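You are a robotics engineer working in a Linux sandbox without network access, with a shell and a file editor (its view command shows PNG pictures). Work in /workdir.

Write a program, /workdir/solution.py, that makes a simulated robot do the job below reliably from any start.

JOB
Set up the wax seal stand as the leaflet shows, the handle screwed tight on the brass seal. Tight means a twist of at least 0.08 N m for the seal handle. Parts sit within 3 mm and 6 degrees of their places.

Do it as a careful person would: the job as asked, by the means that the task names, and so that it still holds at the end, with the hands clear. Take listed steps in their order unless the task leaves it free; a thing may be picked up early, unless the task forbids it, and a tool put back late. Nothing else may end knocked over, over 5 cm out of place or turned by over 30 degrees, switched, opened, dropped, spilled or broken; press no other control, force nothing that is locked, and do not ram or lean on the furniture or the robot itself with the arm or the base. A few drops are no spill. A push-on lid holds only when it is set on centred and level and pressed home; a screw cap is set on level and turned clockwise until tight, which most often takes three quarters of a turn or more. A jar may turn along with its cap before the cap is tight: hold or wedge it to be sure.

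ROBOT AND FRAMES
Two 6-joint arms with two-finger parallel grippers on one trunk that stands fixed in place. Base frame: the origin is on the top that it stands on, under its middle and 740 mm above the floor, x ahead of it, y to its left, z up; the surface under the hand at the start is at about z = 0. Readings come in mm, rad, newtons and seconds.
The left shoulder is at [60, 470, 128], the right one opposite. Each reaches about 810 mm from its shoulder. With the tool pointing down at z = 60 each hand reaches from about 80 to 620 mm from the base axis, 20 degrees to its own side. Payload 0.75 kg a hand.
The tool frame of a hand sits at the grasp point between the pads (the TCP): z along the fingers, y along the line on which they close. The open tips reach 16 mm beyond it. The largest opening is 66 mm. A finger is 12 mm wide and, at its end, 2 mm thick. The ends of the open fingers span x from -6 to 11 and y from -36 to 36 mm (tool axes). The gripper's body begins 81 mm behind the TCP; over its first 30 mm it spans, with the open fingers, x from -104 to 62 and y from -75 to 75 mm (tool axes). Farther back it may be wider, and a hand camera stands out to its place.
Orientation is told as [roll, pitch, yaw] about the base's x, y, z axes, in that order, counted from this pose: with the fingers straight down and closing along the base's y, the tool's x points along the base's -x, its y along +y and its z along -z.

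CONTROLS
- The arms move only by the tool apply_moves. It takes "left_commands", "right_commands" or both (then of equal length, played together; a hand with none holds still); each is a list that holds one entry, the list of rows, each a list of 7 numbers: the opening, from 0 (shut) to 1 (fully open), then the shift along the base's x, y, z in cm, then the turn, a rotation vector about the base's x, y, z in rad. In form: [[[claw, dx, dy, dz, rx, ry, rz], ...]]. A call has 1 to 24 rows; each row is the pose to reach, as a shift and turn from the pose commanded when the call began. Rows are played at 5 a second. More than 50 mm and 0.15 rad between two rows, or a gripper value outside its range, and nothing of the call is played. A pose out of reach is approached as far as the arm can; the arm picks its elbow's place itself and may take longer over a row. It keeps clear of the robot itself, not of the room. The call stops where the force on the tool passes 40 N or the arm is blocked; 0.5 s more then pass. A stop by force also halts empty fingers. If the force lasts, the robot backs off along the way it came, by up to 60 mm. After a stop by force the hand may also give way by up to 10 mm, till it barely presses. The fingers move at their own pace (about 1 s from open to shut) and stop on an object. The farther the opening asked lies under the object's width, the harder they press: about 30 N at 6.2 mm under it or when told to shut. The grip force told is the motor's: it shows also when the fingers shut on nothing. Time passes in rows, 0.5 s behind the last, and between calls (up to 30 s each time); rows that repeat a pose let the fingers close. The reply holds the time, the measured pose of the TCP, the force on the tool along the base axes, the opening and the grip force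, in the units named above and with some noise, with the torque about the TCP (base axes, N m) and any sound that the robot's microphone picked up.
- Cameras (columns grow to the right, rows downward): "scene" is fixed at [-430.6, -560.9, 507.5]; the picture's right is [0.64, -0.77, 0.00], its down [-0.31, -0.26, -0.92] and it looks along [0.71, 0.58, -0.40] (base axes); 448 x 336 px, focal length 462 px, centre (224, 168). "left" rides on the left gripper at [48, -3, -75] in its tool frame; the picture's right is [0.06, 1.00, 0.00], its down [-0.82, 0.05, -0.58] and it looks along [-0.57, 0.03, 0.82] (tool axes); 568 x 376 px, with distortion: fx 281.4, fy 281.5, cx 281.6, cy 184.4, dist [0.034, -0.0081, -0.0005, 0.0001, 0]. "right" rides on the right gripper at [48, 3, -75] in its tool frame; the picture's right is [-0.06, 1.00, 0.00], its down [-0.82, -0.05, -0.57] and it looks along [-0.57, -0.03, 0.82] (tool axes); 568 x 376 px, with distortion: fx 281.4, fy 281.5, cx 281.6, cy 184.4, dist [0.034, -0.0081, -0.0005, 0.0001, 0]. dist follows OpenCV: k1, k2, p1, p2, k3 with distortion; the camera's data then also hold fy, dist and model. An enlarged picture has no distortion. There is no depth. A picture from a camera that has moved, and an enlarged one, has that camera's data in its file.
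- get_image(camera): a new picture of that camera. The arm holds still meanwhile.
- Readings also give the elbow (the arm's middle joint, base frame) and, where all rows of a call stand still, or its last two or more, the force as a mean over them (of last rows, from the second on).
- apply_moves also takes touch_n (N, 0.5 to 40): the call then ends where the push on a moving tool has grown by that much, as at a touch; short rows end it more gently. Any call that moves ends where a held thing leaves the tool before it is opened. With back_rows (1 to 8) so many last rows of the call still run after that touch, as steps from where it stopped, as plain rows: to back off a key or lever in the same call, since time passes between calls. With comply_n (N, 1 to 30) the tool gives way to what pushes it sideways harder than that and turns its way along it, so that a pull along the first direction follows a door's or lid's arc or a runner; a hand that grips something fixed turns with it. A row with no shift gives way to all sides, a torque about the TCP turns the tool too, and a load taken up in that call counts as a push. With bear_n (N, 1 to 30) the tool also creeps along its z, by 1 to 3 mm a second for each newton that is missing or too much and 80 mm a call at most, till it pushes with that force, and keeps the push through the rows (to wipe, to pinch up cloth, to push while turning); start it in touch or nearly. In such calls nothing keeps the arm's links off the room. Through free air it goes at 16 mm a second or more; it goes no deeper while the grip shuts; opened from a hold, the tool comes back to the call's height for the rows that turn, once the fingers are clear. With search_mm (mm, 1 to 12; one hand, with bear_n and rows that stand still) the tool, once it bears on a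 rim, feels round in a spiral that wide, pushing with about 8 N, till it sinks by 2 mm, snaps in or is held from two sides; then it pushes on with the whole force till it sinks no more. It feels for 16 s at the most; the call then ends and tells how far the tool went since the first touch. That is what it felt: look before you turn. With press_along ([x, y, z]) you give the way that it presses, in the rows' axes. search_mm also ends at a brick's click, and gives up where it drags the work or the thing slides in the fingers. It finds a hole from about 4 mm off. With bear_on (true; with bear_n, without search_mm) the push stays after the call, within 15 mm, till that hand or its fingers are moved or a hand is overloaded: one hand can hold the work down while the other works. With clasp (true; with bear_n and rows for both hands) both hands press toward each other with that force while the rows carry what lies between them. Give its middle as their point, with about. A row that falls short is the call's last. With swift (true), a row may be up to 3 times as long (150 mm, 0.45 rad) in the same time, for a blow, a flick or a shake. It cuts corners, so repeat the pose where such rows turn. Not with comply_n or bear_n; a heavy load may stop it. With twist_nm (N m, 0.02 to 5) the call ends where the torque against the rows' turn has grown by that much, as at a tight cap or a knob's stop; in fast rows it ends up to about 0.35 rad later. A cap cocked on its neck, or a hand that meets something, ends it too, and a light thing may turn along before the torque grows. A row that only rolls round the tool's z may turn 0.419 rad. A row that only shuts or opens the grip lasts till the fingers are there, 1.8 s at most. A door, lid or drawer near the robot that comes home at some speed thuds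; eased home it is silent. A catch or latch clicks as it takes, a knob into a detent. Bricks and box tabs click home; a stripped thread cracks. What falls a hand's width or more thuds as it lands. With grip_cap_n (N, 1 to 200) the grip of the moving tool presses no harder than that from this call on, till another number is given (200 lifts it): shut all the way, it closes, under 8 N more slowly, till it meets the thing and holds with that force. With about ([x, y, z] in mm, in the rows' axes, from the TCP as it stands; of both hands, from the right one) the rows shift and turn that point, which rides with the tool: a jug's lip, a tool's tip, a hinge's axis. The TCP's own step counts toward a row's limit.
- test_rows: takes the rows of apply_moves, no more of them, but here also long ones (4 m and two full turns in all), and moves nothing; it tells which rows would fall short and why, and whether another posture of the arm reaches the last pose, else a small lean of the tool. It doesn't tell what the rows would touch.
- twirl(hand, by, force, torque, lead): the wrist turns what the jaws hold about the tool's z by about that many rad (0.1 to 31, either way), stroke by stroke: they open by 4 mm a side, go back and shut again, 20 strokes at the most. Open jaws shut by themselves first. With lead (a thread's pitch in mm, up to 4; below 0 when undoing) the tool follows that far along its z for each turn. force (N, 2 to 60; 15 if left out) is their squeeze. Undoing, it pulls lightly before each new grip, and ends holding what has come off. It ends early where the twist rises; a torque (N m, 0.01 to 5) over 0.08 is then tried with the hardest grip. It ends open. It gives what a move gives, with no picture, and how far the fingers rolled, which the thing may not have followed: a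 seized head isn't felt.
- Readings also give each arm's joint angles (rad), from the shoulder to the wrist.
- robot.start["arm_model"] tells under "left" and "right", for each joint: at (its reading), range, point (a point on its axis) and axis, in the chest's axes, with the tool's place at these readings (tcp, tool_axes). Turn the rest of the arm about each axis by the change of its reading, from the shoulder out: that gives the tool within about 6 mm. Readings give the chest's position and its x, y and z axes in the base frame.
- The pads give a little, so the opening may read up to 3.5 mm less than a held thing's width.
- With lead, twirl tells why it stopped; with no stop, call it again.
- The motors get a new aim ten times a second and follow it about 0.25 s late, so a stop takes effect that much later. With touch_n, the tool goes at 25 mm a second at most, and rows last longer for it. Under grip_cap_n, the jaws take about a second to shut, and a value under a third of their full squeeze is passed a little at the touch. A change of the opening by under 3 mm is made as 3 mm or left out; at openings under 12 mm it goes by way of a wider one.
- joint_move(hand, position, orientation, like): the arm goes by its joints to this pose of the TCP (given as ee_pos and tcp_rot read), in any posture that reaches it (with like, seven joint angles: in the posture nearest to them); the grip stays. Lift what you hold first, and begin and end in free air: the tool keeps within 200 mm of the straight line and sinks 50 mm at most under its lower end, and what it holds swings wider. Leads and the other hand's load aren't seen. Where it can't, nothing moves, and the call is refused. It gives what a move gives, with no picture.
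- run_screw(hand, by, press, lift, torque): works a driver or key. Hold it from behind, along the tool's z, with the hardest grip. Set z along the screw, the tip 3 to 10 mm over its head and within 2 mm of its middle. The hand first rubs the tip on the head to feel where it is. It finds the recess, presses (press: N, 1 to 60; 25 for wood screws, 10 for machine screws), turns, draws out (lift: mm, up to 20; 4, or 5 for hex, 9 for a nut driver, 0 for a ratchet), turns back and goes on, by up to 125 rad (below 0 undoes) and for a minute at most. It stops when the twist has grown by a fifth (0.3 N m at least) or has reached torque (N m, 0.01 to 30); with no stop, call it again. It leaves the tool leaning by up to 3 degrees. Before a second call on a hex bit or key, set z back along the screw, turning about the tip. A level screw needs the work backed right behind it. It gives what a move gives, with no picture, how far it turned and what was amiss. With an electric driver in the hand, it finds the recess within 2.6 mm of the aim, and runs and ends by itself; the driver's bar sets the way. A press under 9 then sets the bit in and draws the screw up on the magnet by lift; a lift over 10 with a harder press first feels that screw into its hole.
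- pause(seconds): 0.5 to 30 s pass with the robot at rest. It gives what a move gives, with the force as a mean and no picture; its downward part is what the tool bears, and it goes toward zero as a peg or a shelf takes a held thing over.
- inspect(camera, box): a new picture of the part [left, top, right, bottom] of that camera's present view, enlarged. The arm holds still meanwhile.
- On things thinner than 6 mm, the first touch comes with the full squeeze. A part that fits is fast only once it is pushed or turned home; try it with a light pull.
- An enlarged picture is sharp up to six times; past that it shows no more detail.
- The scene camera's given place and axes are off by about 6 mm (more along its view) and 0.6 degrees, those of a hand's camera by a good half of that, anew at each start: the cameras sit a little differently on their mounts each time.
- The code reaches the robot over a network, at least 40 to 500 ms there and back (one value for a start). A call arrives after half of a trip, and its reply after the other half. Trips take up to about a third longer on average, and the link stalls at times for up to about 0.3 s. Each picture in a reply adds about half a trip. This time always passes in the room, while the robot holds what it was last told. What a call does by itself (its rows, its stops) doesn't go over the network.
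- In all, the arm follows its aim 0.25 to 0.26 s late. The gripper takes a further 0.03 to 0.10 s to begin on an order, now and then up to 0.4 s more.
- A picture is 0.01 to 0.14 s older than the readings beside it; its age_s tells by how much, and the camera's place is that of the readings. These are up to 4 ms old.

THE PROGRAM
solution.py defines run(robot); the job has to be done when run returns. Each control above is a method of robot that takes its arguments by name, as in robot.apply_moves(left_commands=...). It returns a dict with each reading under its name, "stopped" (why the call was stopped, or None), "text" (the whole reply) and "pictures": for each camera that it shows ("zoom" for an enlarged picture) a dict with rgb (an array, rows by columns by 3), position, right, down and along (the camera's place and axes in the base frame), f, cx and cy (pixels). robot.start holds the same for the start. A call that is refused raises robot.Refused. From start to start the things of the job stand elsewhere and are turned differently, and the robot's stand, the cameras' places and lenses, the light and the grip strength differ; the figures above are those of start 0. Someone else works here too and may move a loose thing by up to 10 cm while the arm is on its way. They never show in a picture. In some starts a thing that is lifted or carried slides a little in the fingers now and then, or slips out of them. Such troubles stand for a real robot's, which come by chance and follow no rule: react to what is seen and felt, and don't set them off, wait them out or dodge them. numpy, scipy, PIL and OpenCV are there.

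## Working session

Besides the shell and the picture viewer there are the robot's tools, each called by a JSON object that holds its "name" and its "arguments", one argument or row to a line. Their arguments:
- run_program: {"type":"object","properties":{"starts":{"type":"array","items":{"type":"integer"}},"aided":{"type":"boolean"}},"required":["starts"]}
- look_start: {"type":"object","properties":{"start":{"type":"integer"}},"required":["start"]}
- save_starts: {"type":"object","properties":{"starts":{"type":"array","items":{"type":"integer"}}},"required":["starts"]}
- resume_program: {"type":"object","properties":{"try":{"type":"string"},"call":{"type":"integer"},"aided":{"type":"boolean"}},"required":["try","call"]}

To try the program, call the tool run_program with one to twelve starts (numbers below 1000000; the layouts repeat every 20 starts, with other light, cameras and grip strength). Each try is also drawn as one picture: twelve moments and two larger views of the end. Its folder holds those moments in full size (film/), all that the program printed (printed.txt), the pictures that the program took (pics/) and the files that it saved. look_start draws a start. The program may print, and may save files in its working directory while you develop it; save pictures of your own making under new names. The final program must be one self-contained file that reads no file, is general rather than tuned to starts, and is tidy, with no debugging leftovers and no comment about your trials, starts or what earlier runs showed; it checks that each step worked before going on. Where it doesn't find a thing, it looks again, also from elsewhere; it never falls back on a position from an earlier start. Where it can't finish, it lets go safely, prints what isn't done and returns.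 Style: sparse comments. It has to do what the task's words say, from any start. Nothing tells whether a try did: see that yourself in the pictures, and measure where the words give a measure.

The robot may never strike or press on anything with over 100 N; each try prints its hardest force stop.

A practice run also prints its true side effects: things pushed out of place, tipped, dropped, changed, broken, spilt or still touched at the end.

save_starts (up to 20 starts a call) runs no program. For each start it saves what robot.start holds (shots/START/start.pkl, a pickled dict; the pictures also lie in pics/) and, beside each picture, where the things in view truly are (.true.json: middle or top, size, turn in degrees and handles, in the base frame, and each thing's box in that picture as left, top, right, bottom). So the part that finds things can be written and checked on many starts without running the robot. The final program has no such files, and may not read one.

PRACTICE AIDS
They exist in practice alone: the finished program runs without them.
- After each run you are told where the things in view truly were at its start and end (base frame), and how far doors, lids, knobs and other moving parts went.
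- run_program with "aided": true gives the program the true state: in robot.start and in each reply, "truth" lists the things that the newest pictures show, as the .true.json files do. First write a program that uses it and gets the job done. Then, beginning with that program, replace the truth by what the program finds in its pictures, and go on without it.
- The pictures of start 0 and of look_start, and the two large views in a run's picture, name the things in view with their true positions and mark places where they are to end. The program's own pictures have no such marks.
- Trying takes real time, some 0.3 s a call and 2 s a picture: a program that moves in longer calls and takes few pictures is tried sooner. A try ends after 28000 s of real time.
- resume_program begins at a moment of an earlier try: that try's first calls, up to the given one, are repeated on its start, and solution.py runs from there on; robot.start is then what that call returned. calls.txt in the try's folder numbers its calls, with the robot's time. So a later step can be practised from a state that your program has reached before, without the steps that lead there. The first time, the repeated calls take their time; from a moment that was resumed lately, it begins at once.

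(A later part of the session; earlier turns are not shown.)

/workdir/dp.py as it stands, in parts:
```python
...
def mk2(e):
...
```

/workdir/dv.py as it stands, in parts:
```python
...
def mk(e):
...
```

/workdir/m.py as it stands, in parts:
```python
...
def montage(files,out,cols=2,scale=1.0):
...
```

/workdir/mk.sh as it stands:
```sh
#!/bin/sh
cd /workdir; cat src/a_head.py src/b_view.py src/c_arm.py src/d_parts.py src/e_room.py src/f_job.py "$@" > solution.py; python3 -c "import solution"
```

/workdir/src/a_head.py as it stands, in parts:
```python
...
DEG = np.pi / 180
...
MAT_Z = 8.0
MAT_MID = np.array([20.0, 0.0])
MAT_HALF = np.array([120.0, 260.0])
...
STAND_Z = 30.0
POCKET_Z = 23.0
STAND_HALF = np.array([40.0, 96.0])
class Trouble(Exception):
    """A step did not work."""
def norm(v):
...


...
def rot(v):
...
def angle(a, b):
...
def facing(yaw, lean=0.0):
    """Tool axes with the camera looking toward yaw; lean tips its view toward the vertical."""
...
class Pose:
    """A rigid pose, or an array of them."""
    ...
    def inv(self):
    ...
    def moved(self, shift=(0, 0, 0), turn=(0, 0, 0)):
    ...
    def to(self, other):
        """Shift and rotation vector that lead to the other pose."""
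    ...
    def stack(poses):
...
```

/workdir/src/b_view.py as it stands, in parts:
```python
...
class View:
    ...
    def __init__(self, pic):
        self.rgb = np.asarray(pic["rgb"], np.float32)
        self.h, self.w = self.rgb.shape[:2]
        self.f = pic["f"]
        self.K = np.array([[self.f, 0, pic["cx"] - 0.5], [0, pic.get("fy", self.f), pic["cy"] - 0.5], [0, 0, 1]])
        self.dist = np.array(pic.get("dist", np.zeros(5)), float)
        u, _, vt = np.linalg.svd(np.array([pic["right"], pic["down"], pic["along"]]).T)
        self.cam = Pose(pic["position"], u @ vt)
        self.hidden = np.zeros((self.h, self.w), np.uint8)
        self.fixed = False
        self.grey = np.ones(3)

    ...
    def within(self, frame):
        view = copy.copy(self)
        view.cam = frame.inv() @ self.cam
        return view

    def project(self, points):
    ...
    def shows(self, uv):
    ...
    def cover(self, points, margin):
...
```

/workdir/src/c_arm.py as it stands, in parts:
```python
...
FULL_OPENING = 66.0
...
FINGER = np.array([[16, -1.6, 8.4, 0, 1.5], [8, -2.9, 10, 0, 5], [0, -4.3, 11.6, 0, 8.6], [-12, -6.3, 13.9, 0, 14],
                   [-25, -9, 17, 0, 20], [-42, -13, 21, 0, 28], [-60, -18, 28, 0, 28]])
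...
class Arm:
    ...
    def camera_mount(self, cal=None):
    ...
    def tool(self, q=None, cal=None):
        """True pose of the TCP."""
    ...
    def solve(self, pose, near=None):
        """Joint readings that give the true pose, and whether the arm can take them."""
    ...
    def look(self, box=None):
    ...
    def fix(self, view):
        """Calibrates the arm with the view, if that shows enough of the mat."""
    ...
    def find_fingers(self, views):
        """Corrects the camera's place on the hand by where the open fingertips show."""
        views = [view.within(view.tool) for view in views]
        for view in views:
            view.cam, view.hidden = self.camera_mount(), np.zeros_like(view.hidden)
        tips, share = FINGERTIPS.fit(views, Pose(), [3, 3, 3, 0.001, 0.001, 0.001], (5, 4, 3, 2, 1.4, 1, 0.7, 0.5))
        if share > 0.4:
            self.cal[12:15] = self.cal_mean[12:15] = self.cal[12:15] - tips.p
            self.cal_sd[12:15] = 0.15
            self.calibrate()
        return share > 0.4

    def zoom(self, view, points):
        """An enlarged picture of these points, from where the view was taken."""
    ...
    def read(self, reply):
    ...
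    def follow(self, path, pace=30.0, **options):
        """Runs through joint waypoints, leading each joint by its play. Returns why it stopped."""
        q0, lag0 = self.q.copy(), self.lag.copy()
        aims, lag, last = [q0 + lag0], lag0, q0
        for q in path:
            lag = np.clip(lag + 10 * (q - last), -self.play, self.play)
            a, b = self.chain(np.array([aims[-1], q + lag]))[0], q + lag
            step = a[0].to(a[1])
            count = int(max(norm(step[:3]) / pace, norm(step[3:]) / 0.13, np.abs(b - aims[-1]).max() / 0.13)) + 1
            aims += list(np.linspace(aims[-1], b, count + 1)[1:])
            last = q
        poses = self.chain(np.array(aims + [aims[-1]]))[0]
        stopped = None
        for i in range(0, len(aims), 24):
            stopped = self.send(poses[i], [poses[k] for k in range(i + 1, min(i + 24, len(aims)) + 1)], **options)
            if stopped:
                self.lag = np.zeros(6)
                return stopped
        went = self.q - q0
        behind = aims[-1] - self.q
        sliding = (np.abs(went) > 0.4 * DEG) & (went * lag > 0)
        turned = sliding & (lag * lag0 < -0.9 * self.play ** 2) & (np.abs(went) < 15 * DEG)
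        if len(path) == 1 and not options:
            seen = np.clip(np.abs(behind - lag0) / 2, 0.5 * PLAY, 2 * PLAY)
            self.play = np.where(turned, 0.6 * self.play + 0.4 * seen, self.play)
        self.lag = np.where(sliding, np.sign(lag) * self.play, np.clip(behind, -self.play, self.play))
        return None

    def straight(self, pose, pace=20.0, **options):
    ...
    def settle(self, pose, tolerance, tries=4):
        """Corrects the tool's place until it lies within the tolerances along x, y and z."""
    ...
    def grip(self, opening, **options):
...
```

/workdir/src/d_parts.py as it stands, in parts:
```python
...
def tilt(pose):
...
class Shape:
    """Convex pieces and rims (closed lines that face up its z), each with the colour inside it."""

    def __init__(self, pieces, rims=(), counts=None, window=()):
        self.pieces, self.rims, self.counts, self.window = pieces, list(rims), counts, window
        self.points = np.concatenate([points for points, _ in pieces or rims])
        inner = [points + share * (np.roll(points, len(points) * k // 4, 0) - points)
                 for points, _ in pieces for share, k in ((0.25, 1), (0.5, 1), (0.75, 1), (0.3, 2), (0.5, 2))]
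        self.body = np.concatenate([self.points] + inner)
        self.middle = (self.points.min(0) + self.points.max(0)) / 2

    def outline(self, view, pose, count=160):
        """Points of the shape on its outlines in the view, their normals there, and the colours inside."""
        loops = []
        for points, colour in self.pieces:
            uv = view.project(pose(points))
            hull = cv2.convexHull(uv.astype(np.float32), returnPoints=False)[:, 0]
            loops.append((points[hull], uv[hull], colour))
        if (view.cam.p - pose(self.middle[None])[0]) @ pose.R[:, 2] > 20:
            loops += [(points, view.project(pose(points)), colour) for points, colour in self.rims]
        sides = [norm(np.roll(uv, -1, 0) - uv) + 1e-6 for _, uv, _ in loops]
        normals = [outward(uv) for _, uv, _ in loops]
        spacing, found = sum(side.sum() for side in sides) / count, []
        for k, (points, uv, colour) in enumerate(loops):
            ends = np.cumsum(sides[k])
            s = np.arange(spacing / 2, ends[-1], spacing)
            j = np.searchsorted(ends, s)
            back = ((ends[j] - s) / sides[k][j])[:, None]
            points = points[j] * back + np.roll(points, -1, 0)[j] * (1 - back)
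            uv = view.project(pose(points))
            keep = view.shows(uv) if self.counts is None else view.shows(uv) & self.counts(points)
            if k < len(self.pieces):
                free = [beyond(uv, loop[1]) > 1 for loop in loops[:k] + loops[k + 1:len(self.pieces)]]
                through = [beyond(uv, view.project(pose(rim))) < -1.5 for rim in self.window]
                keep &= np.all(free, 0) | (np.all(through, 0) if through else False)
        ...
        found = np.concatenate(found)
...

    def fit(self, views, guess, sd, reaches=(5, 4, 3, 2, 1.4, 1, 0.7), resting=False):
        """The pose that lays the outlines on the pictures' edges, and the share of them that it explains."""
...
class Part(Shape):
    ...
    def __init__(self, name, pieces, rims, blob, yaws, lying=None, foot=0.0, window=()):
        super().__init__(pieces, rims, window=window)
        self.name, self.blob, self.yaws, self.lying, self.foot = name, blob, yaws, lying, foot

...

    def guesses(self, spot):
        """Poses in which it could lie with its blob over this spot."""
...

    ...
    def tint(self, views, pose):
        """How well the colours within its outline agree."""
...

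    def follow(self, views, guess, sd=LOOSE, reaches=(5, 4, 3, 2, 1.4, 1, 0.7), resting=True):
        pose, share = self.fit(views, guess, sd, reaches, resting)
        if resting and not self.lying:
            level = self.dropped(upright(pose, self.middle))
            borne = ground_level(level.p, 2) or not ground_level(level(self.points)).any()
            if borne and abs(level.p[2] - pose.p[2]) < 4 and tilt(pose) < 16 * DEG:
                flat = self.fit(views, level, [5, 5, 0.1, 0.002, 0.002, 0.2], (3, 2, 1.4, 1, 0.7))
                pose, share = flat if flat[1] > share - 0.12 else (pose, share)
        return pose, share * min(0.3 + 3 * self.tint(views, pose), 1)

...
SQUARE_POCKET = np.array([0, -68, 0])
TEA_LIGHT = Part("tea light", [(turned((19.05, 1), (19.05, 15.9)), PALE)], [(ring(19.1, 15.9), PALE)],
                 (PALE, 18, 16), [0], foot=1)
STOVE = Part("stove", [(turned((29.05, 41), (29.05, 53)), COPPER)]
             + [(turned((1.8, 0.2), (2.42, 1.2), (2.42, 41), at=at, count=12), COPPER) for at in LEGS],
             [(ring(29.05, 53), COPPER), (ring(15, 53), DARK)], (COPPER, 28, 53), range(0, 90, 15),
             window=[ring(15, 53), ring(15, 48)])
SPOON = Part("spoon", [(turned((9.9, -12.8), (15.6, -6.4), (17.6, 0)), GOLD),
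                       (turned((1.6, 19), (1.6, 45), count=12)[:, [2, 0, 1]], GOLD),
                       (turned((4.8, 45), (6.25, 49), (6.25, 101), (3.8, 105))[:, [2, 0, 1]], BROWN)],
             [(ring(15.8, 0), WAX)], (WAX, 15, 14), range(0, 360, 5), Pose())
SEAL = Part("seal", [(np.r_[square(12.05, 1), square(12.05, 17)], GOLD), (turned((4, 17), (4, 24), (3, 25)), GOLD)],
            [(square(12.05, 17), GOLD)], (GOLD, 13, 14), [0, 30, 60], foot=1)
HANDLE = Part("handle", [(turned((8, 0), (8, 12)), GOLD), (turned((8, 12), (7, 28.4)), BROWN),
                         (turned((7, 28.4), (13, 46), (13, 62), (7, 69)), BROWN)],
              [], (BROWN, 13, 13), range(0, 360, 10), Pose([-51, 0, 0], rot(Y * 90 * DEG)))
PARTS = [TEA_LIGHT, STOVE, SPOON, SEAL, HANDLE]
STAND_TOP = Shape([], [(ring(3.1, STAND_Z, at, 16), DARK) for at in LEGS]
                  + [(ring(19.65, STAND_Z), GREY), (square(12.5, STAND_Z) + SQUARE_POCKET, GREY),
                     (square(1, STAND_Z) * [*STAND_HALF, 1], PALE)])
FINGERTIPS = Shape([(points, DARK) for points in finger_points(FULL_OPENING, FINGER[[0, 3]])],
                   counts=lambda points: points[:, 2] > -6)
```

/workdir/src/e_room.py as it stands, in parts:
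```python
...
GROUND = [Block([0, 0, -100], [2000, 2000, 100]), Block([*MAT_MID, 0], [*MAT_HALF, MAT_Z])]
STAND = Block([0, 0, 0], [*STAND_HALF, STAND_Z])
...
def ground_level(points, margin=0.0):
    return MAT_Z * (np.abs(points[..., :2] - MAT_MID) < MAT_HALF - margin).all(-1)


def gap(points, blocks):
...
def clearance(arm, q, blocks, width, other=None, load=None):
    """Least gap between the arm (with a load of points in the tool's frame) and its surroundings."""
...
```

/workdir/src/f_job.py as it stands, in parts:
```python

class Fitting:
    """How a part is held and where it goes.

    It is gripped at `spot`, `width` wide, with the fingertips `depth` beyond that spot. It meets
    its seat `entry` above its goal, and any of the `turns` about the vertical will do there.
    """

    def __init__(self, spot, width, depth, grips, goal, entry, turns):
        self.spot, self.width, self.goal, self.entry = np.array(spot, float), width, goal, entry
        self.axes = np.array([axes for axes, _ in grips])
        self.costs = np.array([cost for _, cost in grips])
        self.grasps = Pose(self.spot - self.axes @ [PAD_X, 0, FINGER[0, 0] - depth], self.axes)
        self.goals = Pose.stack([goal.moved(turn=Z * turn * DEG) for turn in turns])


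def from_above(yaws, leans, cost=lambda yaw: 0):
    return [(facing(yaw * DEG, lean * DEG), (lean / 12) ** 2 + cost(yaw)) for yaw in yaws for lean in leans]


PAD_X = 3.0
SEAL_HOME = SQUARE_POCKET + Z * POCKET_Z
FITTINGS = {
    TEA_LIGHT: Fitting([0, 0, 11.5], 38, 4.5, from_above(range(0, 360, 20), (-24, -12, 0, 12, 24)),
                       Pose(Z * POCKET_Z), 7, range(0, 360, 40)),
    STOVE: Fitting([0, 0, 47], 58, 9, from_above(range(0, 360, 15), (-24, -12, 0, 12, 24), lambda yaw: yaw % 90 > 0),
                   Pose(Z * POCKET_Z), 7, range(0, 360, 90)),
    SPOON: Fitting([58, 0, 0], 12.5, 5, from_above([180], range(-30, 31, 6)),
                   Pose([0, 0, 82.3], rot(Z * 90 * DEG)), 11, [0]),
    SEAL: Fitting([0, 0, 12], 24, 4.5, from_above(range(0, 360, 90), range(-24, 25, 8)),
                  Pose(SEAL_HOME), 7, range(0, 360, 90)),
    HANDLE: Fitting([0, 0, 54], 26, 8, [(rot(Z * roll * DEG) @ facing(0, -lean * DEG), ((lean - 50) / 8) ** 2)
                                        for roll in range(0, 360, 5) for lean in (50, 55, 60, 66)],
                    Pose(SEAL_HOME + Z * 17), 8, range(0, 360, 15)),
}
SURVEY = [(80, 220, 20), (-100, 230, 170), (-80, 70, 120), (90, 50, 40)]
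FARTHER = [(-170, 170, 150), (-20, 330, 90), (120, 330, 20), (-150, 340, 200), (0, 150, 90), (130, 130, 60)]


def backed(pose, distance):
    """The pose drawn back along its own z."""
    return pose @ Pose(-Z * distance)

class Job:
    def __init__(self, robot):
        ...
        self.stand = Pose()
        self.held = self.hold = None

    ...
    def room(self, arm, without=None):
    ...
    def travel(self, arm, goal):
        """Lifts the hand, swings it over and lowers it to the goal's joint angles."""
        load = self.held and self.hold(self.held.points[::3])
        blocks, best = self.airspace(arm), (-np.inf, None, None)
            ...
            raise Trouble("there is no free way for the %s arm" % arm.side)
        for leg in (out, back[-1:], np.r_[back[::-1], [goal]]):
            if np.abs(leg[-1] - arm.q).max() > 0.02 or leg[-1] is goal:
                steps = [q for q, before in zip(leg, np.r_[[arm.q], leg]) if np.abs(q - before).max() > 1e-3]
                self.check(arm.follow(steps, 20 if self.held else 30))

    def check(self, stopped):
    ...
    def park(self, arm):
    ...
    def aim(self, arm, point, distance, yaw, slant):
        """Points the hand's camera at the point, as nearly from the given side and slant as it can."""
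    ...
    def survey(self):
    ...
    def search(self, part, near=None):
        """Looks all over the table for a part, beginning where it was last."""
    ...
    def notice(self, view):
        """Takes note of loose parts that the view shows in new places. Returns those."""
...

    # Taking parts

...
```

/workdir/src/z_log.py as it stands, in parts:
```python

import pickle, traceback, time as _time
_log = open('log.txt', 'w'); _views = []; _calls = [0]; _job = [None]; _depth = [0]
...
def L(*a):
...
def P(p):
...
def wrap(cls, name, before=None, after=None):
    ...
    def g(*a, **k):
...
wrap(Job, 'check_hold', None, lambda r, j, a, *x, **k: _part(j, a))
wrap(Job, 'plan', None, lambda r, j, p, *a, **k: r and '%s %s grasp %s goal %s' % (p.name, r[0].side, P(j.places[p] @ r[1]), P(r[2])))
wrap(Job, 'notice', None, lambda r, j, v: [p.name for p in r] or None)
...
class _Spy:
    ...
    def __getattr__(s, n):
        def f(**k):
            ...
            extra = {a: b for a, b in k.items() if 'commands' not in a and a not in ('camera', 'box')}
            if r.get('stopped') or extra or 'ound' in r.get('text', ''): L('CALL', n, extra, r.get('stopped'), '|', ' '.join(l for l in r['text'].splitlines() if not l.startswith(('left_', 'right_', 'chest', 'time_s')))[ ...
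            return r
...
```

View /workdir/v/a.png

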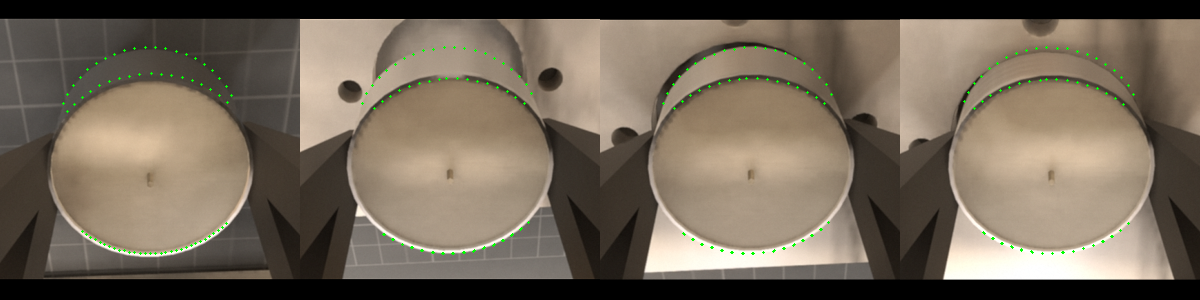

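```bash
cd /workdir && mkdir -p old && cp -r src old/src2 && python3 - <<'E'
import re
def sub(f,a,b,n=1):
    s=open(f).read(); assert s.count(a)>=1,(f,a); open(f,'w').write(s.replace(a,b) if n==0 else s.replace(a,b,n))
sub('src/b_view.py','        self.fixed = False\n','        self.fixed, self.frame = False, Pose()\n')
sub('src/b_view.py','        view.cam = frame.inv() @ self.cam\n','        view.cam, view.frame = frame.inv() @ self.cam, frame\n')
sub('src/c_arm.py','''        turned = sliding & (lag * lag0 < -0.9 * self.play ** 2) & (np.abs(went) < 15 * DEG)
        if len(path) == 1 and not options:''','''        turned = sliding & (lag * lag0 < -0.9 * self.play ** 2)
        if len(aims) < 4 and np.abs(went).max() < 6 * DEG and not options:''')
sub('src/d_parts.py','''rims=(), counts=None, window=()):
        self.pieces, self.rims, self.counts, self.window = pieces, list(rims), counts, window''','''rims=(), counts=lambda points: True, window=()):
        self.pieces, self.rims, self.counts, self.window = pieces, list(rims), counts, window''')
sub('src/d_parts.py','''            keep = view.shows(uv) if self.counts is None else view.shows(uv) & self.counts(points)
''','''            keep = view.shows(uv) & self.counts(view.frame(pose(points)))
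''')
sub('src/d_parts.py','super().__init__(pieces, rims, window=window)','super().__init__(pieces, rims, lambda points: STAND.distance(points) > 0.3, window)')
sub('src/c_arm.py','''            view.cam, view.hidden = self.camera_mount(), np.zeros_like(view.hidden)''','''            view.cam, view.frame, view.hidden = self.camera_mount(), Pose(), np.zeros_like(view.hidden)''')
sub('src/e_room.py','''    return MAT_Z * (np.abs(points[..., :2] - MAT_MID) < MAT_HALF - margin).all(-1)''','''    on_mat = (np.abs(points[..., :2] - MAT_MID) < MAT_HALF - margin).all(-1)
    return np.where((np.abs(points[..., :2]) < STAND_HALF - margin).all(-1), STAND_Z, MAT_Z * on_mat)''')
s=open('src/f_job.py').read()
head='''

class Fitting:
    """How a part is held and where it goes.

    It is `width` wide between the fingers. The `seating` grasps put it in place, the `turning` ones
    only lay it into another of its `rests`. It meets its seat `entry` above its goal, and any of
    the `turns` about the vertical will do there.
    """

    def __init__(self, width, seating, turning, rests, goal, entry, turns):
        self.width, self.seating, self.rests, self.goal, self.entry = width, len(seating), rests, goal, entry
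        self.grasps = Pose.stack([grasp for grasp, _ in seating + turning])
        self.costs = np.array([cost for _, cost in seating + turning])
        self.goals = Pose.stack([goal.moved(turn=Z * turn * DEG) for turn in turns])


def grasps_at(spot, depth, yaws, leans, cost=lambda yaw, lean: (lean / 12) ** 2, pad=3.0):
    """Grasps with the fingertips that deep beyond the spot, each with its cost."""
    found = [(facing(yaw * DEG, lean * DEG), cost(yaw, lean)) for yaw in yaws for lean in leans]
    return [(Pose(spot - axes @ [pad, 0, FINGER[0, 0] - depth], axes), cost) for axes, cost in found]


LEANS = (-24, -12, 0, 12, 24)
SEAL_HOME = SQUARE_POCKET + Z * POCKET_Z
FITTINGS = {
    TEA_LIGHT: Fitting(38, grasps_at(Z * 11.5, 4.5, range(0, 360, 20), LEANS), [], [Pose()],
                       Pose(Z * POCKET_Z), 7, range(0, 360, 40)),
    STOVE: Fitting(58, grasps_at(Z * 47, 9, range(0, 360, 15), LEANS, lambda yaw, lean: (lean / 12) ** 2 + (yaw % 90 > 0)),
                   [], [Pose()], Pose(Z * POCKET_Z), 7, range(0, 360, 90)),
    SPOON: Fitting(12.5, grasps_at(X * 58, 5, [180], range(-30, 31, 6)), [], [Pose()],
                   Pose([0, 0, 82.3], rot(Z * 90 * DEG)), 11, [0]),
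    SEAL: Fitting(24, grasps_at(Z * 12, 4.5, range(0, 360, 90), range(-24, 25, 8)), [], [Pose()],
                  Pose(SEAL_HOME), 7, range(0, 360, 90)),
    HANDLE: Fitting(26, grasps_at(Z * 54, 14, range(0, 360, 30), [0], pad=0),
                    grasps_at(Z * 54, 8, [0, 180], [-74, -68, -62, -56, -50, -44, 50], lambda yaw, lean: 0),
                    [Pose(), HANDLE.lying], Pose(SEAL_HOME + Z * 17), 8, range(0, 360, 30)),
}
SURVEY = [(80, 220, 20), (-100, 230, 170), (-80, 70, 120), (90, 50, 40)]
FARTHER = [(-170, 170, 150), (-20, 330, 90), (120, 330, 20), (-150, 340, 200), (0, 150, 90), (130, 130, 60)]
SPARE_SPOTS = [(x, side * y) for side in (1, -1) for x, y in ((-40, 160), (20, 200), (75, 150), (90, 45))]


def backed(pose, distance):
    """The pose drawn back along its own z."""
    return pose @ Pose(-Z * distance)


'''
a=s.index('class Job:'); b=s.index('    # Taking parts')
mid=s[a:b].replace('''        for leg in (out, back[-1:], np.r_[back[::-1], [goal]]):
            if np.abs(leg[-1] - arm.q).max() > 0.02 or leg[-1] is goal:
                steps = [q for q, before in zip(leg, np.r_[[arm.q], leg]) if np.abs(q - before).max() > 1e-3]
                self.check(arm.follow(steps, 20 if self.held else 30))
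''','''        for leg in (out, back[-1:], np.r_[back[::-1], [goal]]):
            if np.abs(leg[-1] - arm.q).max() > 0.02:
                steps = [q for q, before in zip(leg, np.r_[[arm.q], leg]) if np.abs(q - before).max() > 1e-3]
                self.check(arm.follow(steps, 20 if self.held else 30))
''').replace("self.held = self.hold = None","self.held = self.hold = self.carrier = None").replace("        load = self.held and self.hold(self.held.points[::3])","        load = self.hold(self.held.points[::3]) if self.held and arm is self.carrier else None")
tail='''    # Planning

    def efforts(self, arm, part, places, grasps):
        """Joint angles and effort (infinite where it cannot be done) for each place with each grasp."""
        tools = places[:, None] @ grasps
        qs, efforts = np.zeros(tools.p.shape[:2] + (6,)), np.full(tools.p.shape[:2], np.inf)
        index = np.argwhere((tools.R[..., 2, 2] < -0.24) & (np.abs(tools.R[..., 2, 1]) < 0.5))
        q = None
        for shift in (Pose(), Pose(-45 * Z), None):
            if len(index) == 0:
                return qs, efforts
            pose = tools[tuple(index.T)]
            near, ok = arm.solve(pose @ shift if shift else pose.moved(35 * Z), q)
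            index, q = index[ok], (near if q is None else q)[ok]
        blocks, width = self.room(arm, part), min(FITTINGS[part].width + 10, FULL_OPENING)
        raised = [block for block in blocks if block not in GROUND + [STAND]]
        least = np.minimum(clearance(arm, q, raised, width), clearance(arm, q, GROUND + [STAND], width) * 3 + 3)
        limit = np.minimum(q - arm.limits[:, 0], arm.limits[:, 1] - q).min(-1)
        effort = 0.15 / np.maximum(limit, 0.05) + 8 / np.maximum(least, 0.5) + 0.4 / np.maximum(q[:, 2] - 0.45, 0.05)
        effort += q[:, 3] ** 2 + 0.3 / q[:, 4] + 8 * tools.R[(*index.T, 2, 1)] ** 2
        qs[tuple(index.T)], efforts[tuple(index.T)] = q, np.where(least > 1, effort, np.inf)
        return qs, efforts

    def spare_places(self, part):
        """Poses in which the part could be put down on free parts of the mat."""
        rests = [part.resting(rest) for rest in FITTINGS[part].rests]
        poses = Pose.stack([Pose([*spot, MAT_Z], rot(Z * yaw * DEG)) @ rest
                            for spot in SPARE_SPOTS for yaw in range(0, 360, 30) for rest in rests])
        points = poses(part.points[::3])
        blocks = [block for block in self.room(self.arms[0], part) if block not in GROUND]
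        return poses[(gap(points, blocks).min(-1) > 20) & (ground_level(points, 5) > 0).all(-1)]

    def plan(self, part):
        """Arm, grasp and destination for the part's next move, and whether that is its seat."""
        fitting = FITTINGS[part]
        here = Pose.stack([self.places[part]])
        starts = [self.efforts(arm, part, here, fitting.grasps) for arm in self.arms]
        q_start, start = (np.array(column) for column in zip(*starts))
        places, grasps, spare = self.stand @ fitting.goals, fitting.grasps[:fitting.seating], None
        q_end, end = (np.array(column) for column in zip(*[self.efforts(arm, part, places, grasps) for arm in self.arms]))
        best = np.inf, None
        for moves in range(1, 5):
            count = end.shape[2]
            swing = np.abs(q_end - q_start[:, :, :count]).sum(-1)
            total = start[..., :count] + fitting.costs[:count] + end + 0.3 * swing
            side, place, grasp = np.unravel_index(total.argmin(), total.shape)
            if total.min() < best[0]:
                best = total.min(), (self.arms[side], fitting.grasps[grasp], places[place], moves == 1)
            if best[0] < 16 * moves or not np.isfinite(start).any():
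                break
            if spare is None:
                places = self.spare_places(part)
                q_end, spare = (np.array(column) for column in
                                zip(*[self.efforts(arm, part, places, fitting.grasps) for arm in self.arms]))
            onward = (spare[..., :count] + fitting.costs[:count] + end.min(1, keepdims=True)).min((0, 2))
            end = spare + onward[:, None] + 6
        if best[1] is None:
            raise Trouble("no grasp was found for the %s" % part.name)
        return best[1]

    # Taking parts

    def reach_for(self, part):
        """Brings a hand over the part, measuring it from two sides. Returns the plan for it."""
        for _ in range(5):
            if part not in self.places:
                self.search(part)
            plan = arm, grasp, _, _ = self.plan(part)
            if arm.opening < FULL_OPENING:
                self.check(arm.grip(FULL_OPENING))
            sight = (self.places[part] @ grasp).R @ -X
            middle = self.places[part](part.middle[None])[0]
            aside = self.aim(arm, middle, 190, np.arctan2(sight[1], sight[0]) / DEG + 70, 30)
            if aside and self.notice(aside):
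                continue
            self.travel(arm, arm.solve(backed(self.places[part] @ grasp, 45))[0])
            near = arm.fix(arm.look())
            if self.notice(near):
                continue
            if part.follow([near], self.places[part])[1] < 0.35:
                self.search(part, self.places[part].p)
                continue
            views = [near, arm.zoom(near, self.places[part](part.points))] + [aside] * bool(aside and near.fixed)
            self.places[part] = part.follow(views, self.places[part])[0]
            return plan
        raise Trouble("the %s could not be measured" % part.name)

    def take(self, arm, part, grasp):
        width, pose = FITTINGS[part].width, self.places[part] @ grasp
        self.check(arm.grip(width + 11))
        for distance in (22, 9, 3, 0):
            self.check(arm.straight(backed(pose, distance), 10))
        arm.settle(pose, [1.2, 1.2, 0.8])
        self.hold = arm.tool().inv() @ self.places[part]
        self.hold.p[1] -= self.hold(grasp.p[None])[0, 1]
        arm.grip(0)
        if not -5 < arm.width - width < 2.5:
            raise Trouble("the %s was not gripped" % part.name)
        self.held, self.carrier = part, arm
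        self.check(arm.straight(arm.tool().moved(Z * 14), 6))
        self.check_hold(arm, True)

    def check_hold(self, arm, first=False):
        """Measures how the part lies in the fingers, and the stand if that is near."""
        part = self.held
        view = arm.fix(arm.look())
        inside = [v.within(v.tool) for v in (view, arm.zoom(view, (view.tool @ self.hold)(part.points)))]
        slack = np.array([1.5, 0.5, 1.5, 0.03, 0.1, 0.05])
        hold, share = part.fit(inside, self.hold, slack * (1 if first else 0.15), (3, 2, 1.4, 1, 0.7, 0.5))
        for sd, reaches in ((slack, (3, 2, 1.4, 1, 0.7, 0.5)), (slack * [5, 2, 5, 2, 3, 2], (9, 7, 5, 4, 3, 2, 1.4, 1, 0.7))):
            slid = part.fit(inside, self.hold, sd, reaches)
            if slid[1] > share + 0.06:
                hold, share = slid
        if share < 0.2:
            raise Trouble("the %s is not seen in the hand" % part.name)
        self.hold = hold
        if norm(view.tool.p - self.stand.p) < 160:
            for shape, pose in [(part, view.tool @ hold)] + [(seated, self.places[seated]) for seated in self.seated]:
                for points, _ in shape.pieces:
                    view.cover(pose(points), 3)
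            stand, share = STAND_TOP.fit([view], self.stand, [1, 1, 0.2, 0.001, 0.001, 0.01], (2, 1.4, 1, 0.7))
            self.stand = stand if share > 0.3 else self.stand

    def let_go(self, arm):
        part = self.held
        self.places[part] = arm.tool() @ self.hold
        self.held = None
        arm.grip(FITTINGS[part].width + 11)
        self.withdraw(arm)

    def withdraw(self, arm):
        for distance in (12, 30):
            self.check(arm.straight(backed(arm.tool(), distance), 8))

    def set_down(self, arm, place):
        self.travel(arm, arm.solve(place.moved(Z * 25) @ self.hold.inv())[0])
        self.check_hold(arm)
        for above in (12, 5, 1, -1.5):
            self.check(arm.straight(place.moved(Z * above) @ self.hold.inv(), 6))
        part = self.held
        self.let_go(arm)
        self.places[part] = place

    # Seating parts

    def seat(self, arm, goal):
        part, goal = self.held, self.stand.inv() @ goal
        entry = FITTINGS[part].entry

        def over(height):
            return self.stand @ goal.moved(Z * height) @ self.hold.inv()

        def height():
            return (arm.tool() @ self.hold).p[2] - goal.p[2]

        self.travel(arm, arm.solve(over(entry + 22))[0])
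        self.check_hold(arm)
        for attempt in range(6):
            for above in (12, 6, 3) if attempt == 0 else (3,):
                self.check(arm.straight(over(entry + above), 8))
            self.check_hold(arm)
            arm.straight(over(entry + 1.5))
            arm.settle(over(entry + 1), [0.4, 0.4, 1])
            self.check(arm.straight(over(entry - 4), 2))
            self.check_hold(arm)
            if part is HANDLE:
                return self.screw(arm)
            if height() < entry - 2:
                break
            self.check(arm.straight(over(entry + 6), 8))
        else:
            raise Trouble("the %s did not go in" % part.name)
        self.check(arm.straight(over(-0.5), 2))
        self.let_go(arm)

    def screw(self, arm):
        for _ in range(2):
            arm.read(self.robot.twirl(hand=arm.side, by=12.0, force=20.0, torque=0.15, lead=1.25))
            arm.opening = arm.width
            arm.fix(arm.look())
        self.places[HANDLE] = self.stand @ FITTINGS[HANDLE].goal
        self.held = None
        arm.grip(45)
        self.withdraw(arm)

    def in_place(self, arm, part, goal):
        """Whether the part is seen to sit in its seat."""
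        view = arm.fix(arm.look())
        views = [view, arm.zoom(view, goal(part.points))]
        seated = part.fit(views, goal, [0.5, 0.5, 0.5, 0.01, 0.01, 0.02], (2, 1.4, 1, 0.7))
        free = part.fit(views, self.places[part], [4, 4, 4, 0.15, 0.15, 0.1])
        self.places[part], share = free if free[1] > seated[1] + 0.08 else seated
        miss = goal.to(self.places[part])
        return share > 0.2 and norm(miss[:3]) < 2.5 and norm(miss[3:5]) < 5 * DEG

    # The job

    def recover(self, part):
        """Brings the hands into a known, empty state after a step went wrong."""
        arm = self.carrier
        if self.held:
            arm.grip(0)
            if arm.width > FITTINGS[part].width - 6:
                places = self.spare_places(part)
                effort = self.efforts(arm, part, places, Pose.stack([self.hold.inv()]))[1][:, 0]
                self.check(arm.straight(arm.tool().moved(Z * 15), 8))
                return self.set_down(arm, places[np.argmin(effort + norm(places.p - arm.tool().p) / 100)])
            self.held = None
            self.check(arm.straight(arm.tool().moved(Z * 25), 8))
            arm.grip(FULL_OPENING)
            return self.search(part, arm.tool().p)
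        for arm in self.arms:
            if arm.opening < FULL_OPENING:
                arm.grip(FITTINGS[part].width + 11)
                self.withdraw(arm)

    def mount(self, part):
        failed = False
        for _ in range(12):
            try:
                if failed:
                    self.recover(part)
                    failed = False
                arm, grasp, place, final = self.reach_for(part)
                self.take(arm, part, grasp)
                if not final:
                    self.set_down(arm, place)
                    continue
                self.seat(arm, place)
                if self.in_place(arm, part, place):
                    return self.seated.append(part)
            except (Trouble, self.robot.Refused):
                failed = True
        raise Trouble("the %s could not be put in its place" % part.name)

    def run(self):
        self.survey()
        for part in PARTS:
            self.mount(part)
        for arm in self.arms:
            self.park(arm)


def run(robot):
    Job(robot).run()
'''
open('src/f_job.py','w').write(head+mid+tail)
sub('src/d_parts.py','''    def guesses(self, spot):''','''    def resting(self, rest):
        """The pose in which it settles on level ground with about these axes, its middle over the origin."""
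        poses = Pose(np.zeros((1, 3)), rest.R[None])
        if self.lying and tilt(rest) == tilt(self.lying):
            poses = Pose(np.zeros((33, 3)), rot(np.outer(np.arange(-12, 21) * DEG, Y)) @ rest.R)
        middles = poses(self.middle[None])[:, 0]
        heights = self.foot - poses(self.points)[..., 2].min(-1)
        k = np.argmin(heights + middles[:, 2])
        return Pose([*-middles[k, :2], heights[k]], poses.R[k])

    def rolled(self, pose):
        """The same pose of a round part that lies on its side, with its y axis level."""
        if self not in (TEA_LIGHT, HANDLE) or abs(pose.R[2, 2]) > 0.8:
            return pose
        return pose @ Pose(R=rot(Z * np.arctan2(-pose.R[2, 1], -pose.R[2, 0])))

    def guesses(self, spot):''')
sub('src/d_parts.py','        return pose, share * min(0.3 + 3 * self.tint(views, pose), 1)','        return self.rolled(pose), share * min(0.3 + 3 * self.tint(views, pose), 1)')
sub('src/d_parts.py','        if resting and not self.lying:','        if tilt(pose) < 16 * DEG and self is not SPOON:')
sub('src/d_parts.py','reaches=(5, 4, 3, 2, 1.4, 1, 0.7), resting=True):\n        pose, share = self.fit(views, guess, sd, reaches, resting)','reaches=(5, 4, 3, 2, 1.4, 1, 0.7)):\n        pose, share = self.fit(views, guess, sd, reaches, True)')
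sub('src/d_parts.py',' < 4 and tilt(pose) < 16 * DEG:',' < 4:')
# log
sub('src/z_log.py',"""lambda r, j, p, *a, **k: r and '%s %s grasp %s goal %s' % (p.name, r[0].side, P(j.places[p] @ r[1]), P(r[2])))""","""lambda r, j, p, *a, **k: r and '%s %s grasp %s lean %.0f goal %s %s' % (p.name, r[0].side, P(j.places[p] @ r[1]), np.degrees(angle((j.places[p] @ r[1]).R[:, 2], -Z)), P(r[2]), r[3]))
wrap(Job, 'in_place', None, lambda r, j, a, p, g: '%s %s miss %s' % (r, p.name, g.to(j.places[p]) * [1, 1, 1, 57, 57, 57]))
_f2 = Shape.fit
def _fit2(p, views, guess, sd, *a, **k):
    r = _f2(p, views, guess, sd, *a, **k)
    if isinstance(p, Part) and sys._getframe(1).f_code.co_name in ('check_hold', 'in_place', 'screw'): L('   fit', p.name, 'moved', guess.to(r[0]) * [1, 1, 1, 57, 57, 57], '%.2f' % r[1])
    return r
Shape.fit = _fit2""")
sub('src/z_log.py','import pickle,','import sys, pickle,')
sub('src/z_log.py',"""' '.join(l for l in r['text'].splitlines() if not l.startswith(('left_', 'right_', 'chest', 'time_s')))[:500])""","""' '.join(l for l in r['text'].splitlines() if not l.startswith(('left', 'right', 'chest', 'time_s')))[:700])""")
E
./mk.sh src/z_log.py && cat > fake.py <<'E'
# offline: plan from the true places of a saved start
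import sys,pickle,time,numpy as np
exec(''.join(open('src/%s.py'%n).read() for n in 'a_head b_view c_arm d_parts e_room f_job'.split()))
np.set_printoptions(suppress=True,linewidth=200,precision=1)
class R: pass
r=R(); r.start=pickle.load(open('shots/0/start.pkl','rb'))
j=Job(r)
for a in j.arms: a.cal[18:21]=[-193,73,0]
j.places={TEA_LIGHT:Pose([86,44,8]),STOVE:Pose([121.8,-120,8]),SPOON:Pose([24.9,282.5,13],rot(Z*-22*DEG)),SEAL:Pose([-92,-117,8])}
for p in list(j.places):
    t=time.time(); a,g,pl,f=j.plan(p); print(p.name,a.side,f,pl.p,'%.1f'%(time.time()-t)); j.places[p]=FITTINGS[p].goal
for yaw in range(0,360,45):
    j.places[HANDLE]=Pose([-60,-170,8],rot(Z*yaw*DEG))@HANDLE.resting(HANDLE.lying)
    t=time.time(); a,g,pl,f=j.plan(HANDLE); print(yaw,a.side,f,pl.p,'tilt %.0f lean %.0f -> %.0f'%(tilt(pl)/DEG,angle((j.places[HANDLE]@g).R[:,2],-Z)/DEG,angle((pl@g).R[:,2],-Z)/DEG),a.solve(j.places[HANDLE]@g)[0],a.solve(pl@g)[0],'%.1f'%(time.time()-t))
j.places[HANDLE]=pl; a,g,pl,f=j.plan(HANDLE); print(a.side,f,pl.p)
E
python3 fake.py
```

```text
tea light right True [ 0.  0. 23.] 0.4
stove right True [ 0.  0. 23.] 0.3
spoon left True [ 0.   0.  82.3] 0.0
seal right True [  0. -68.  23.] 0.1
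0 right False [ -40. -160.    8.] tilt 0 lean 40 -> 44 [0.8 0.2 2.2 0.5 1.3 0.5] [ 0.8  0.2  2.1  0.5  1.5 -2.6] 1.4
45 right False [ -40. -160.    8.] tilt 0 lean 22 -> 62 [1.1 0.2 2.1 0.1 1.2 0.3] [ 1.8  0.3  2.2 -0.7  1.6  2.7] 1.4
90 right False [ -40. -160.    8.] tilt 0 lean 16 -> 68 [ 1.3  0.1  2.2 -0.1  1.1 -0.2] [ 1.8  0.4  2.1 -0.8  1.6  2.7] 1.4
135 right False [ -40. -160.    8.] tilt 0 lean 40 -> 44 [ 1.7  0.3  2.1 -0.4  1.3 -0.4] [ 1.7  0.1  2.2 -0.6  1.4  2.5] 1.4
180 right False [ -40. -160.    8.] tilt 0 lean 34 -> 50 [ 1.8 -0.   2.5 -0.7  1.   2.3] [ 1.7  0.2  2.2 -0.7  1.4 -0.6] 1.4Traceback (most recent call last):
  File "/workdir/fake.py", line 14, in <module>
    t=time.time(); a,g,pl,f=j.plan(HANDLE); print(yaw,a.side,f,pl.p,'tilt %.0f lean %.0f -> %.0f'%(tilt(pl)/DEG,angle((j.places[HANDLE]@g).R[:,2],-Z)/DEG,angle((pl@g).R[:,2],-Z)/DEG),a.solve(j.places[HANDLE]@g)[0],a.solve(pl@g)[0],'%.1f'%(time.time()-t))
                            ~~~~~~^^^^^^^^
  File "<string>", line 1116, in plan
Trouble: no grasp was found for the handle
```

```bash
cd /workdir && sed -i 's/\[-74, -68, -62, -56, -50, -44, 50\]/[-108, -96, -84, -72, -66, -60, -54, -48, -42, 50]/' src/f_job.py && python3 fake.py | tail -9 && ./mk.sh src/z_log.py
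```

```text
0 right False [ -40. -160.    8.] tilt 0 lean 36 -> 48 [0.8 0.2 2.2 0.5 1.2 0.5] [ 0.8  0.2  2.1  0.5  1.5 -2.6] 1.5
45 right False [ -40. -160.    8.] tilt 0 lean 24 -> 60 [1.1 0.2 2.1 0.1 1.2 0.3] [ 1.8  0.3  2.2 -0.7  1.5  2.6] 1.5
90 right False [ -40. -160.    8.] tilt 0 lean 12 -> 72 [ 1.3  0.1  2.2 -0.1  1.  -0.2] [ 1.8  0.4  2.1 -0.8  1.7  2.7] 1.5
135 right False [ -40. -160.    8.] tilt 0 lean 42 -> 42 [ 1.7  0.3  2.1 -0.4  1.4 -0.4] [ 1.7  0.1  2.2 -0.6  1.3  2.5] 1.5
180 right False [ -40. -160.    8.] tilt 0 lean 34 -> 50 [ 1.8 -0.   2.5 -0.7  1.   2.3] [ 1.7  0.2  2.2 -0.7  1.4 -0.6] 1.5
225 right False [ -10.3 -177.2   16.1] tilt 84 lean 12 -> 12 [ 1.2 -0.1  2.4  0.1  1.  -2.8] [ 1.1 -0.1  2.4  0.3  0.8 -1.7] 1.5
270 right False [ -69.7 -142.8   16.1] tilt 84 lean 12 -> 12 [ 1.3 -0.1  2.4 -0.1  1.   2.9] [ 1.3 -0.1  2.4 -0.3  0.9  2. ] 1.5
315 right False [ -40. -160.    8.] tilt 0 lean 42 -> 42 [ 0.5 -0.   2.6  0.9  1.   0.7] [ 0.7 -0.   2.4  0.7  1.2 -2.4] 1.5
right True [  0. -68.  40.]
```

{"name": "run_program", "arguments": {
  "starts": [2,9]
}}

```text
start 2: the program ran to its end; ended at 22 s after 14 calls; force stops 0; side effects: none; picture: runs/010_start2/film.png
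truly, at the start (base frame, mm): tea light middle [306.0, 90.0, 15.0], turned 148.0 degrees; wax stove middle [301.0, -110.0, 35.0], turned 121.0 degrees; melting spoon middle [155.0, 246.0, 15.0], turned 25.0 degrees; brass seal middle [107.0, -220.0, 21.0], turned 28.0 degrees; seal handle middle [276.0, -206.0, 20.0], turned 94.0 degrees; wax seal stand leaflet middle [484.0, 8.0, 133.0], turned -94.0 degrees; marble stand middle [195.0, 25.0, 47.0], turned -90.0 degrees; wax seal board middle [215.0, 25.0, 10.0], turned -90.0 degrees; jute twine middle [530.0, -405.0, 37.0], turned 90.0 degrees
truly, at the end (base frame, mm): tea light middle [306.0, 90.0, 15.0], turned 148.0 degrees; wax stove middle [301.0, -110.0, 35.0], turned 121.0 degrees; melting spoon middle [155.0, 246.0, 15.0], turned 25.0 degrees; brass seal middle [107.0, -220.0, 21.0], turned 28.0 degrees; seal handle middle [276.0, -206.0, 20.0], turned 94.0 degrees; marble stand middle [195.0, 25.0, 47.0], turned -90.0 degrees; wax seal board middle [215.0, 25.0, 10.0], turned -90.0 degrees; wax seal stand leaflet middle [484.0, 8.0, 133.0], turned -94.0 degrees; jute twine middle [530.0, -405.0, 37.0], turned 90.0 degrees
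EXC Trouble('the fingertips were not found in the left camera')

start 9: the program ran to its end; ended at 154 s after 124 calls; force stops 0; side effects: none; picture: runs/010_start9/film.png
truly, at the start (base frame, mm): tea light middle [290.0, 191.0, 15.0], turned 78.0 degrees; wax stove middle [331.0, -54.0, 35.0], turned -1.0 degrees; melting spoon middle [170.0, 168.0, 15.0], turned -77.0 degrees; brass seal middle [192.0, -243.0, 21.0], turned 115.0 degrees; seal handle middle [264.0, -268.0, 20.0], turned 0.0 degrees; marble stand middle [195.0, -25.0, 47.0], turned -90.0 degrees; wax seal stand leaflet middle [499.0, 14.0, 133.0], turned -85.0 degrees; wax seal board middle [215.0, -25.0, 10.0], turned -90.0 degrees; jute twine middle [530.0, -455.0, 37.0], turned 90.0 degrees
truly, at the end (base frame, mm): tea light middle [195.0, -26.0, 30.0], turned 41.0 degrees; wax stove middle [331.0, -54.0, 35.0], turned -1.0 degrees; melting spoon middle [170.0, 168.0, 15.0], turned -77.0 degrees; brass seal middle [192.0, -243.0, 21.0], turned 115.0 degrees; seal handle middle [264.0, -270.0, 20.0], turned -61.0 degrees; jute twine middle [530.0, -455.0, 37.0], turned 90.0 degrees; envelope pack middle [520.0, 465.0, 10.0], turned -83.0 degrees
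EXC Trouble('the stove could not be put in its place')
```

```bash
cd /workdir && cat runs/010_start2/log.txt | cut -c1-200 | head -8; cut -c1-200 runs/010_start9/log.txt | grep -v straight | sed -n 1,75p
```

```text
   0  survey 
  14   find_fingers -> False [-0.92  0.5   0.45] base [-202.79  -29.3    -0.04] grey [1.02 0.99 0.98]
  14   survey TROUBLE the fingertips were not found in the left camera
Traceback (most recent call last):
  File "solution.py", line 1367, in run
    try: job.run()
         ~~~~~~~^^
  File "solution.py", line 1295, in run
   0  survey 
```

```bash
cd /workdir && cut -c1-200 runs/010_start9/log.txt | grep  straight | sed -n 1,52p;  cut -c1-200 runs/010_start9/log.txt | grep -A8 '^ 123' | head -20
```

```text
  38   straight -> err [-1.97 -1.07  1.96] F [-0.1 -1.3  6.4] 
  39   straight -> err [-0.11 -0.17  0.  ] F [ 1.  -1.6  5.9] 
  40   straight -> err [0.15 0.63 0.69] F [ 1.5 -0.1  5.2] 
  41   straight -> err [-0.29  0.32 -1.16] F [ 0.1 -1.9  4. ] 
  42   straight -> err [-0.64  0.41 -1.13] F [-0.1  1.2 -6.8] 
  43   straight -> err [-0.57 -0.93 -0.39] F [ 1.  -4.5 -5.8] 
  45   straight -> err [ 0.06 -0.1  -3.54] F [  0.1  -1.5 -10.7] 
  53   straight -> err [-1.6   1.68  0.1 ] F [ 0.  -2.4  5.5] 
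  54   straight -> err [ 0.05 -0.19  0.17] F [-2.9 15.6  0.4] 
  55   straight -> err [ 1.31 -1.04  1.58] F [ 0.3 -0.2  4. ] 
  58   straight -> err [-2.56  1.59 -3.7 ] F [  5.7 -17.5   0.7] 
  59   straight -> err [-0.9   0.33  2.26] F [-4.2 16.6 -2.2] 
  60   straight -> err [ 0.15 -0.38  1.38] F [ 0.4 -1.9  4.3] 
  61   straight -> err [ 0.05 -0.26  1.14] F [-1.1 10.   0.2] 
  62   straight -> err [-0.25 -0.28  0.97] F [0.  0.4 2.9] 
  63   straight -> err [ 0.26 -0.28  4.77] F [-1.8  4.1  8.9] 
  66   straight -> err [-2.27  2.99 -3.83] F [-2.7  7.5 -5.5] 
  67   straight -> err [-0.4   0.01 -1.04] F [-3.1  9.3  1.9] 
  70   straight -> err [-1.92  0.32 -1.02] F [-4.7 16.1 -1. ] 
  71   straight -> err [-0.43  0.71 -0.21] F [-3.9  6.5  2.2] 
  72   straight -> err [-0.31  0.01 -0.3 ] F [-3.1 10.8  2.8] 
  73   straight -> err [-0.77 -1.16  4.05] F [ 0.9 -6.8 13.6] 
  76   straight -> err [-0.39  1.97 -1.32] F [-4.  13.4 -2.8] 
  77   straight -> err [-0.55  0.44  0.28] F [-3.8 15.   1.5] 
  80   straight -> err [-4.25  1.21 -0.82] F [ 0.3 -2.1  3.8] 
  81   straight -> err [ 0.99 -0.31  0.34] F [-4.7 14.6  0. ] 
  82   straight -> err [-0.01 -0.73  0.38] F [-0.3  1.   3.1] 
  83   straight -> err [-0.12 -0.18 -0.45] F [ 0.4 -3.   3.7] 
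  84   straight -> err [-0.71  0.72  2.72] F [ 2.5 -8.7 10.1] 
  87   straight -> err [-1.79  2.15 -2.  ] F [-5.9 17.5 -1.2] 
  88   straight -> err [ 0.23 -0.62  0.21] F [-5.7 19.3 -1.5] 
  91   straight -> err [-1.86  1.7  -2.1 ] F [  4.1 -18.5   0.7] 
  92   straight -> err [ 0.26 -0.94  2.35] F [-5.7 17.6 -1.6] 
  93   straight -> err [ 0.37 -0.46  0.55] F [ 0.9 -5.4  4. ] 
  94   straight -> err [ 0.56 -0.24  0.33] F [-6.  19.3 -1.3] 
  95   straight -> err [-0.03 -0.47  0.28] F [0.  0.1 2.9] 
  96   straight -> err [-0.44  0.22  3.47] F [ 4.3 -8.  12.9] 
  99   straight -> err [-2.79  1.41 -3.65] F [-5.9 19.3 -1.1] 
 100   straight -> err [ 0.25  0.08 -0.24] F [-7.3 20.1 -1.5] 
 103   straight -> err [-3.12  2.25 -1.58] F [  5.8 -14.6   7.5] 
 104   straight -> err [ 0.1  -0.07  1.59] F [-4.8 11.6  1.4] 
 105   straight -> err [ 0.63 -1.09 -0.42] F [  6.1 -16.9   8.1] 
 106   straight -> err [ 0.32 -0.7  -0.19] F [-1.1  4.8 -2.4] 
 107   straight -> err [-0.99 -0.11 -0.39] F [  6.6 -15.9   1.6] 
 108   straight -> err [-1.6   0.98  1.36] F [-0.3 -1.3  6.1] 
 111   straight -> err [-2.    0.86  4.22] F [ 0.3 -1.  11.2] 
 113    straight -> err [ 2.02  1.19 -1.76] F [-5.2 12.2 -3.4] 
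 114    straight -> err [ 0.5   0.65 -6.34] F [-7.3 21.2 -2.5] 
 122   straight -> err [-0.55  0.59 -0.99] F [ 2.8 -2.  -6.9] 
 123   straight -> err [ 1.5  -0.43 -0.31] F [-8.5 -0.6 -7.8] 
 123   straight -> err [ 1.5  -0.43 -0.31] F [-8.5 -0.6 -7.8] 
 123  reach_for stove
 123   plan -> stove right grasp [133.18 -28.67  61.84] [180.   -0.5   0. ] lean 0 goal [ 0.12 -0.05 22.87] [ 0. -0.  0.] True
 124   reach_for TROUBLE there is no free way for the right arm
 124  recover stove
 124  reach_for stove
 124   plan -> stove right grasp [133.18 -28.67  61.84] [180.   -0.5   0. ] lean 0 goal [ 0.12 -0.05 22.87] [ 0. -0.  0.] True
 124   reach_for TROUBLE there is no free way for the right arm
 124  recover stove
 124  reach_for stove
 124   plan -> stove right grasp [133.18 -28.67  61.84] [180.   -0.5   0. ] lean 0 goal [ 0.12 -0.05 22.87] [ 0. -0.  0.] True
```

```bash
cd /workdir && cat > t1.py <<'E'
from dp import *
V=pickle.load(open('runs/010_start2/views.pkl','rb'))
ims=[];vs=[]
for e in V:
    v=mk(e); tool=Pose(*e['tool']); v=v.within(tool); v.frame=Pose(); vs.append(v)
tips,sh=FINGERTIPS.fit(vs, Pose(), [3, 3, 3, 0.001, 0.001, 0.001], (5, 4, 3, 2, 1.4, 1, 0.7, 0.5)); print(tips.p,sh)
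for v in vs:
    im=v.rgb[...,::-1].astype('u1').copy()
    for u in v.project(tips(FINGERTIPS.outline(v,tips)[0])): cv2.circle(im,tuple(u.round().astype(int)),1,(0,255,0),-1)
    ims.append(im)
m.montage(ims[:4],'v/a.png',2)
E
python3 t1.py
```

```text
[ 0.05 -0.73 -0.06] 0.25629022382205724
```

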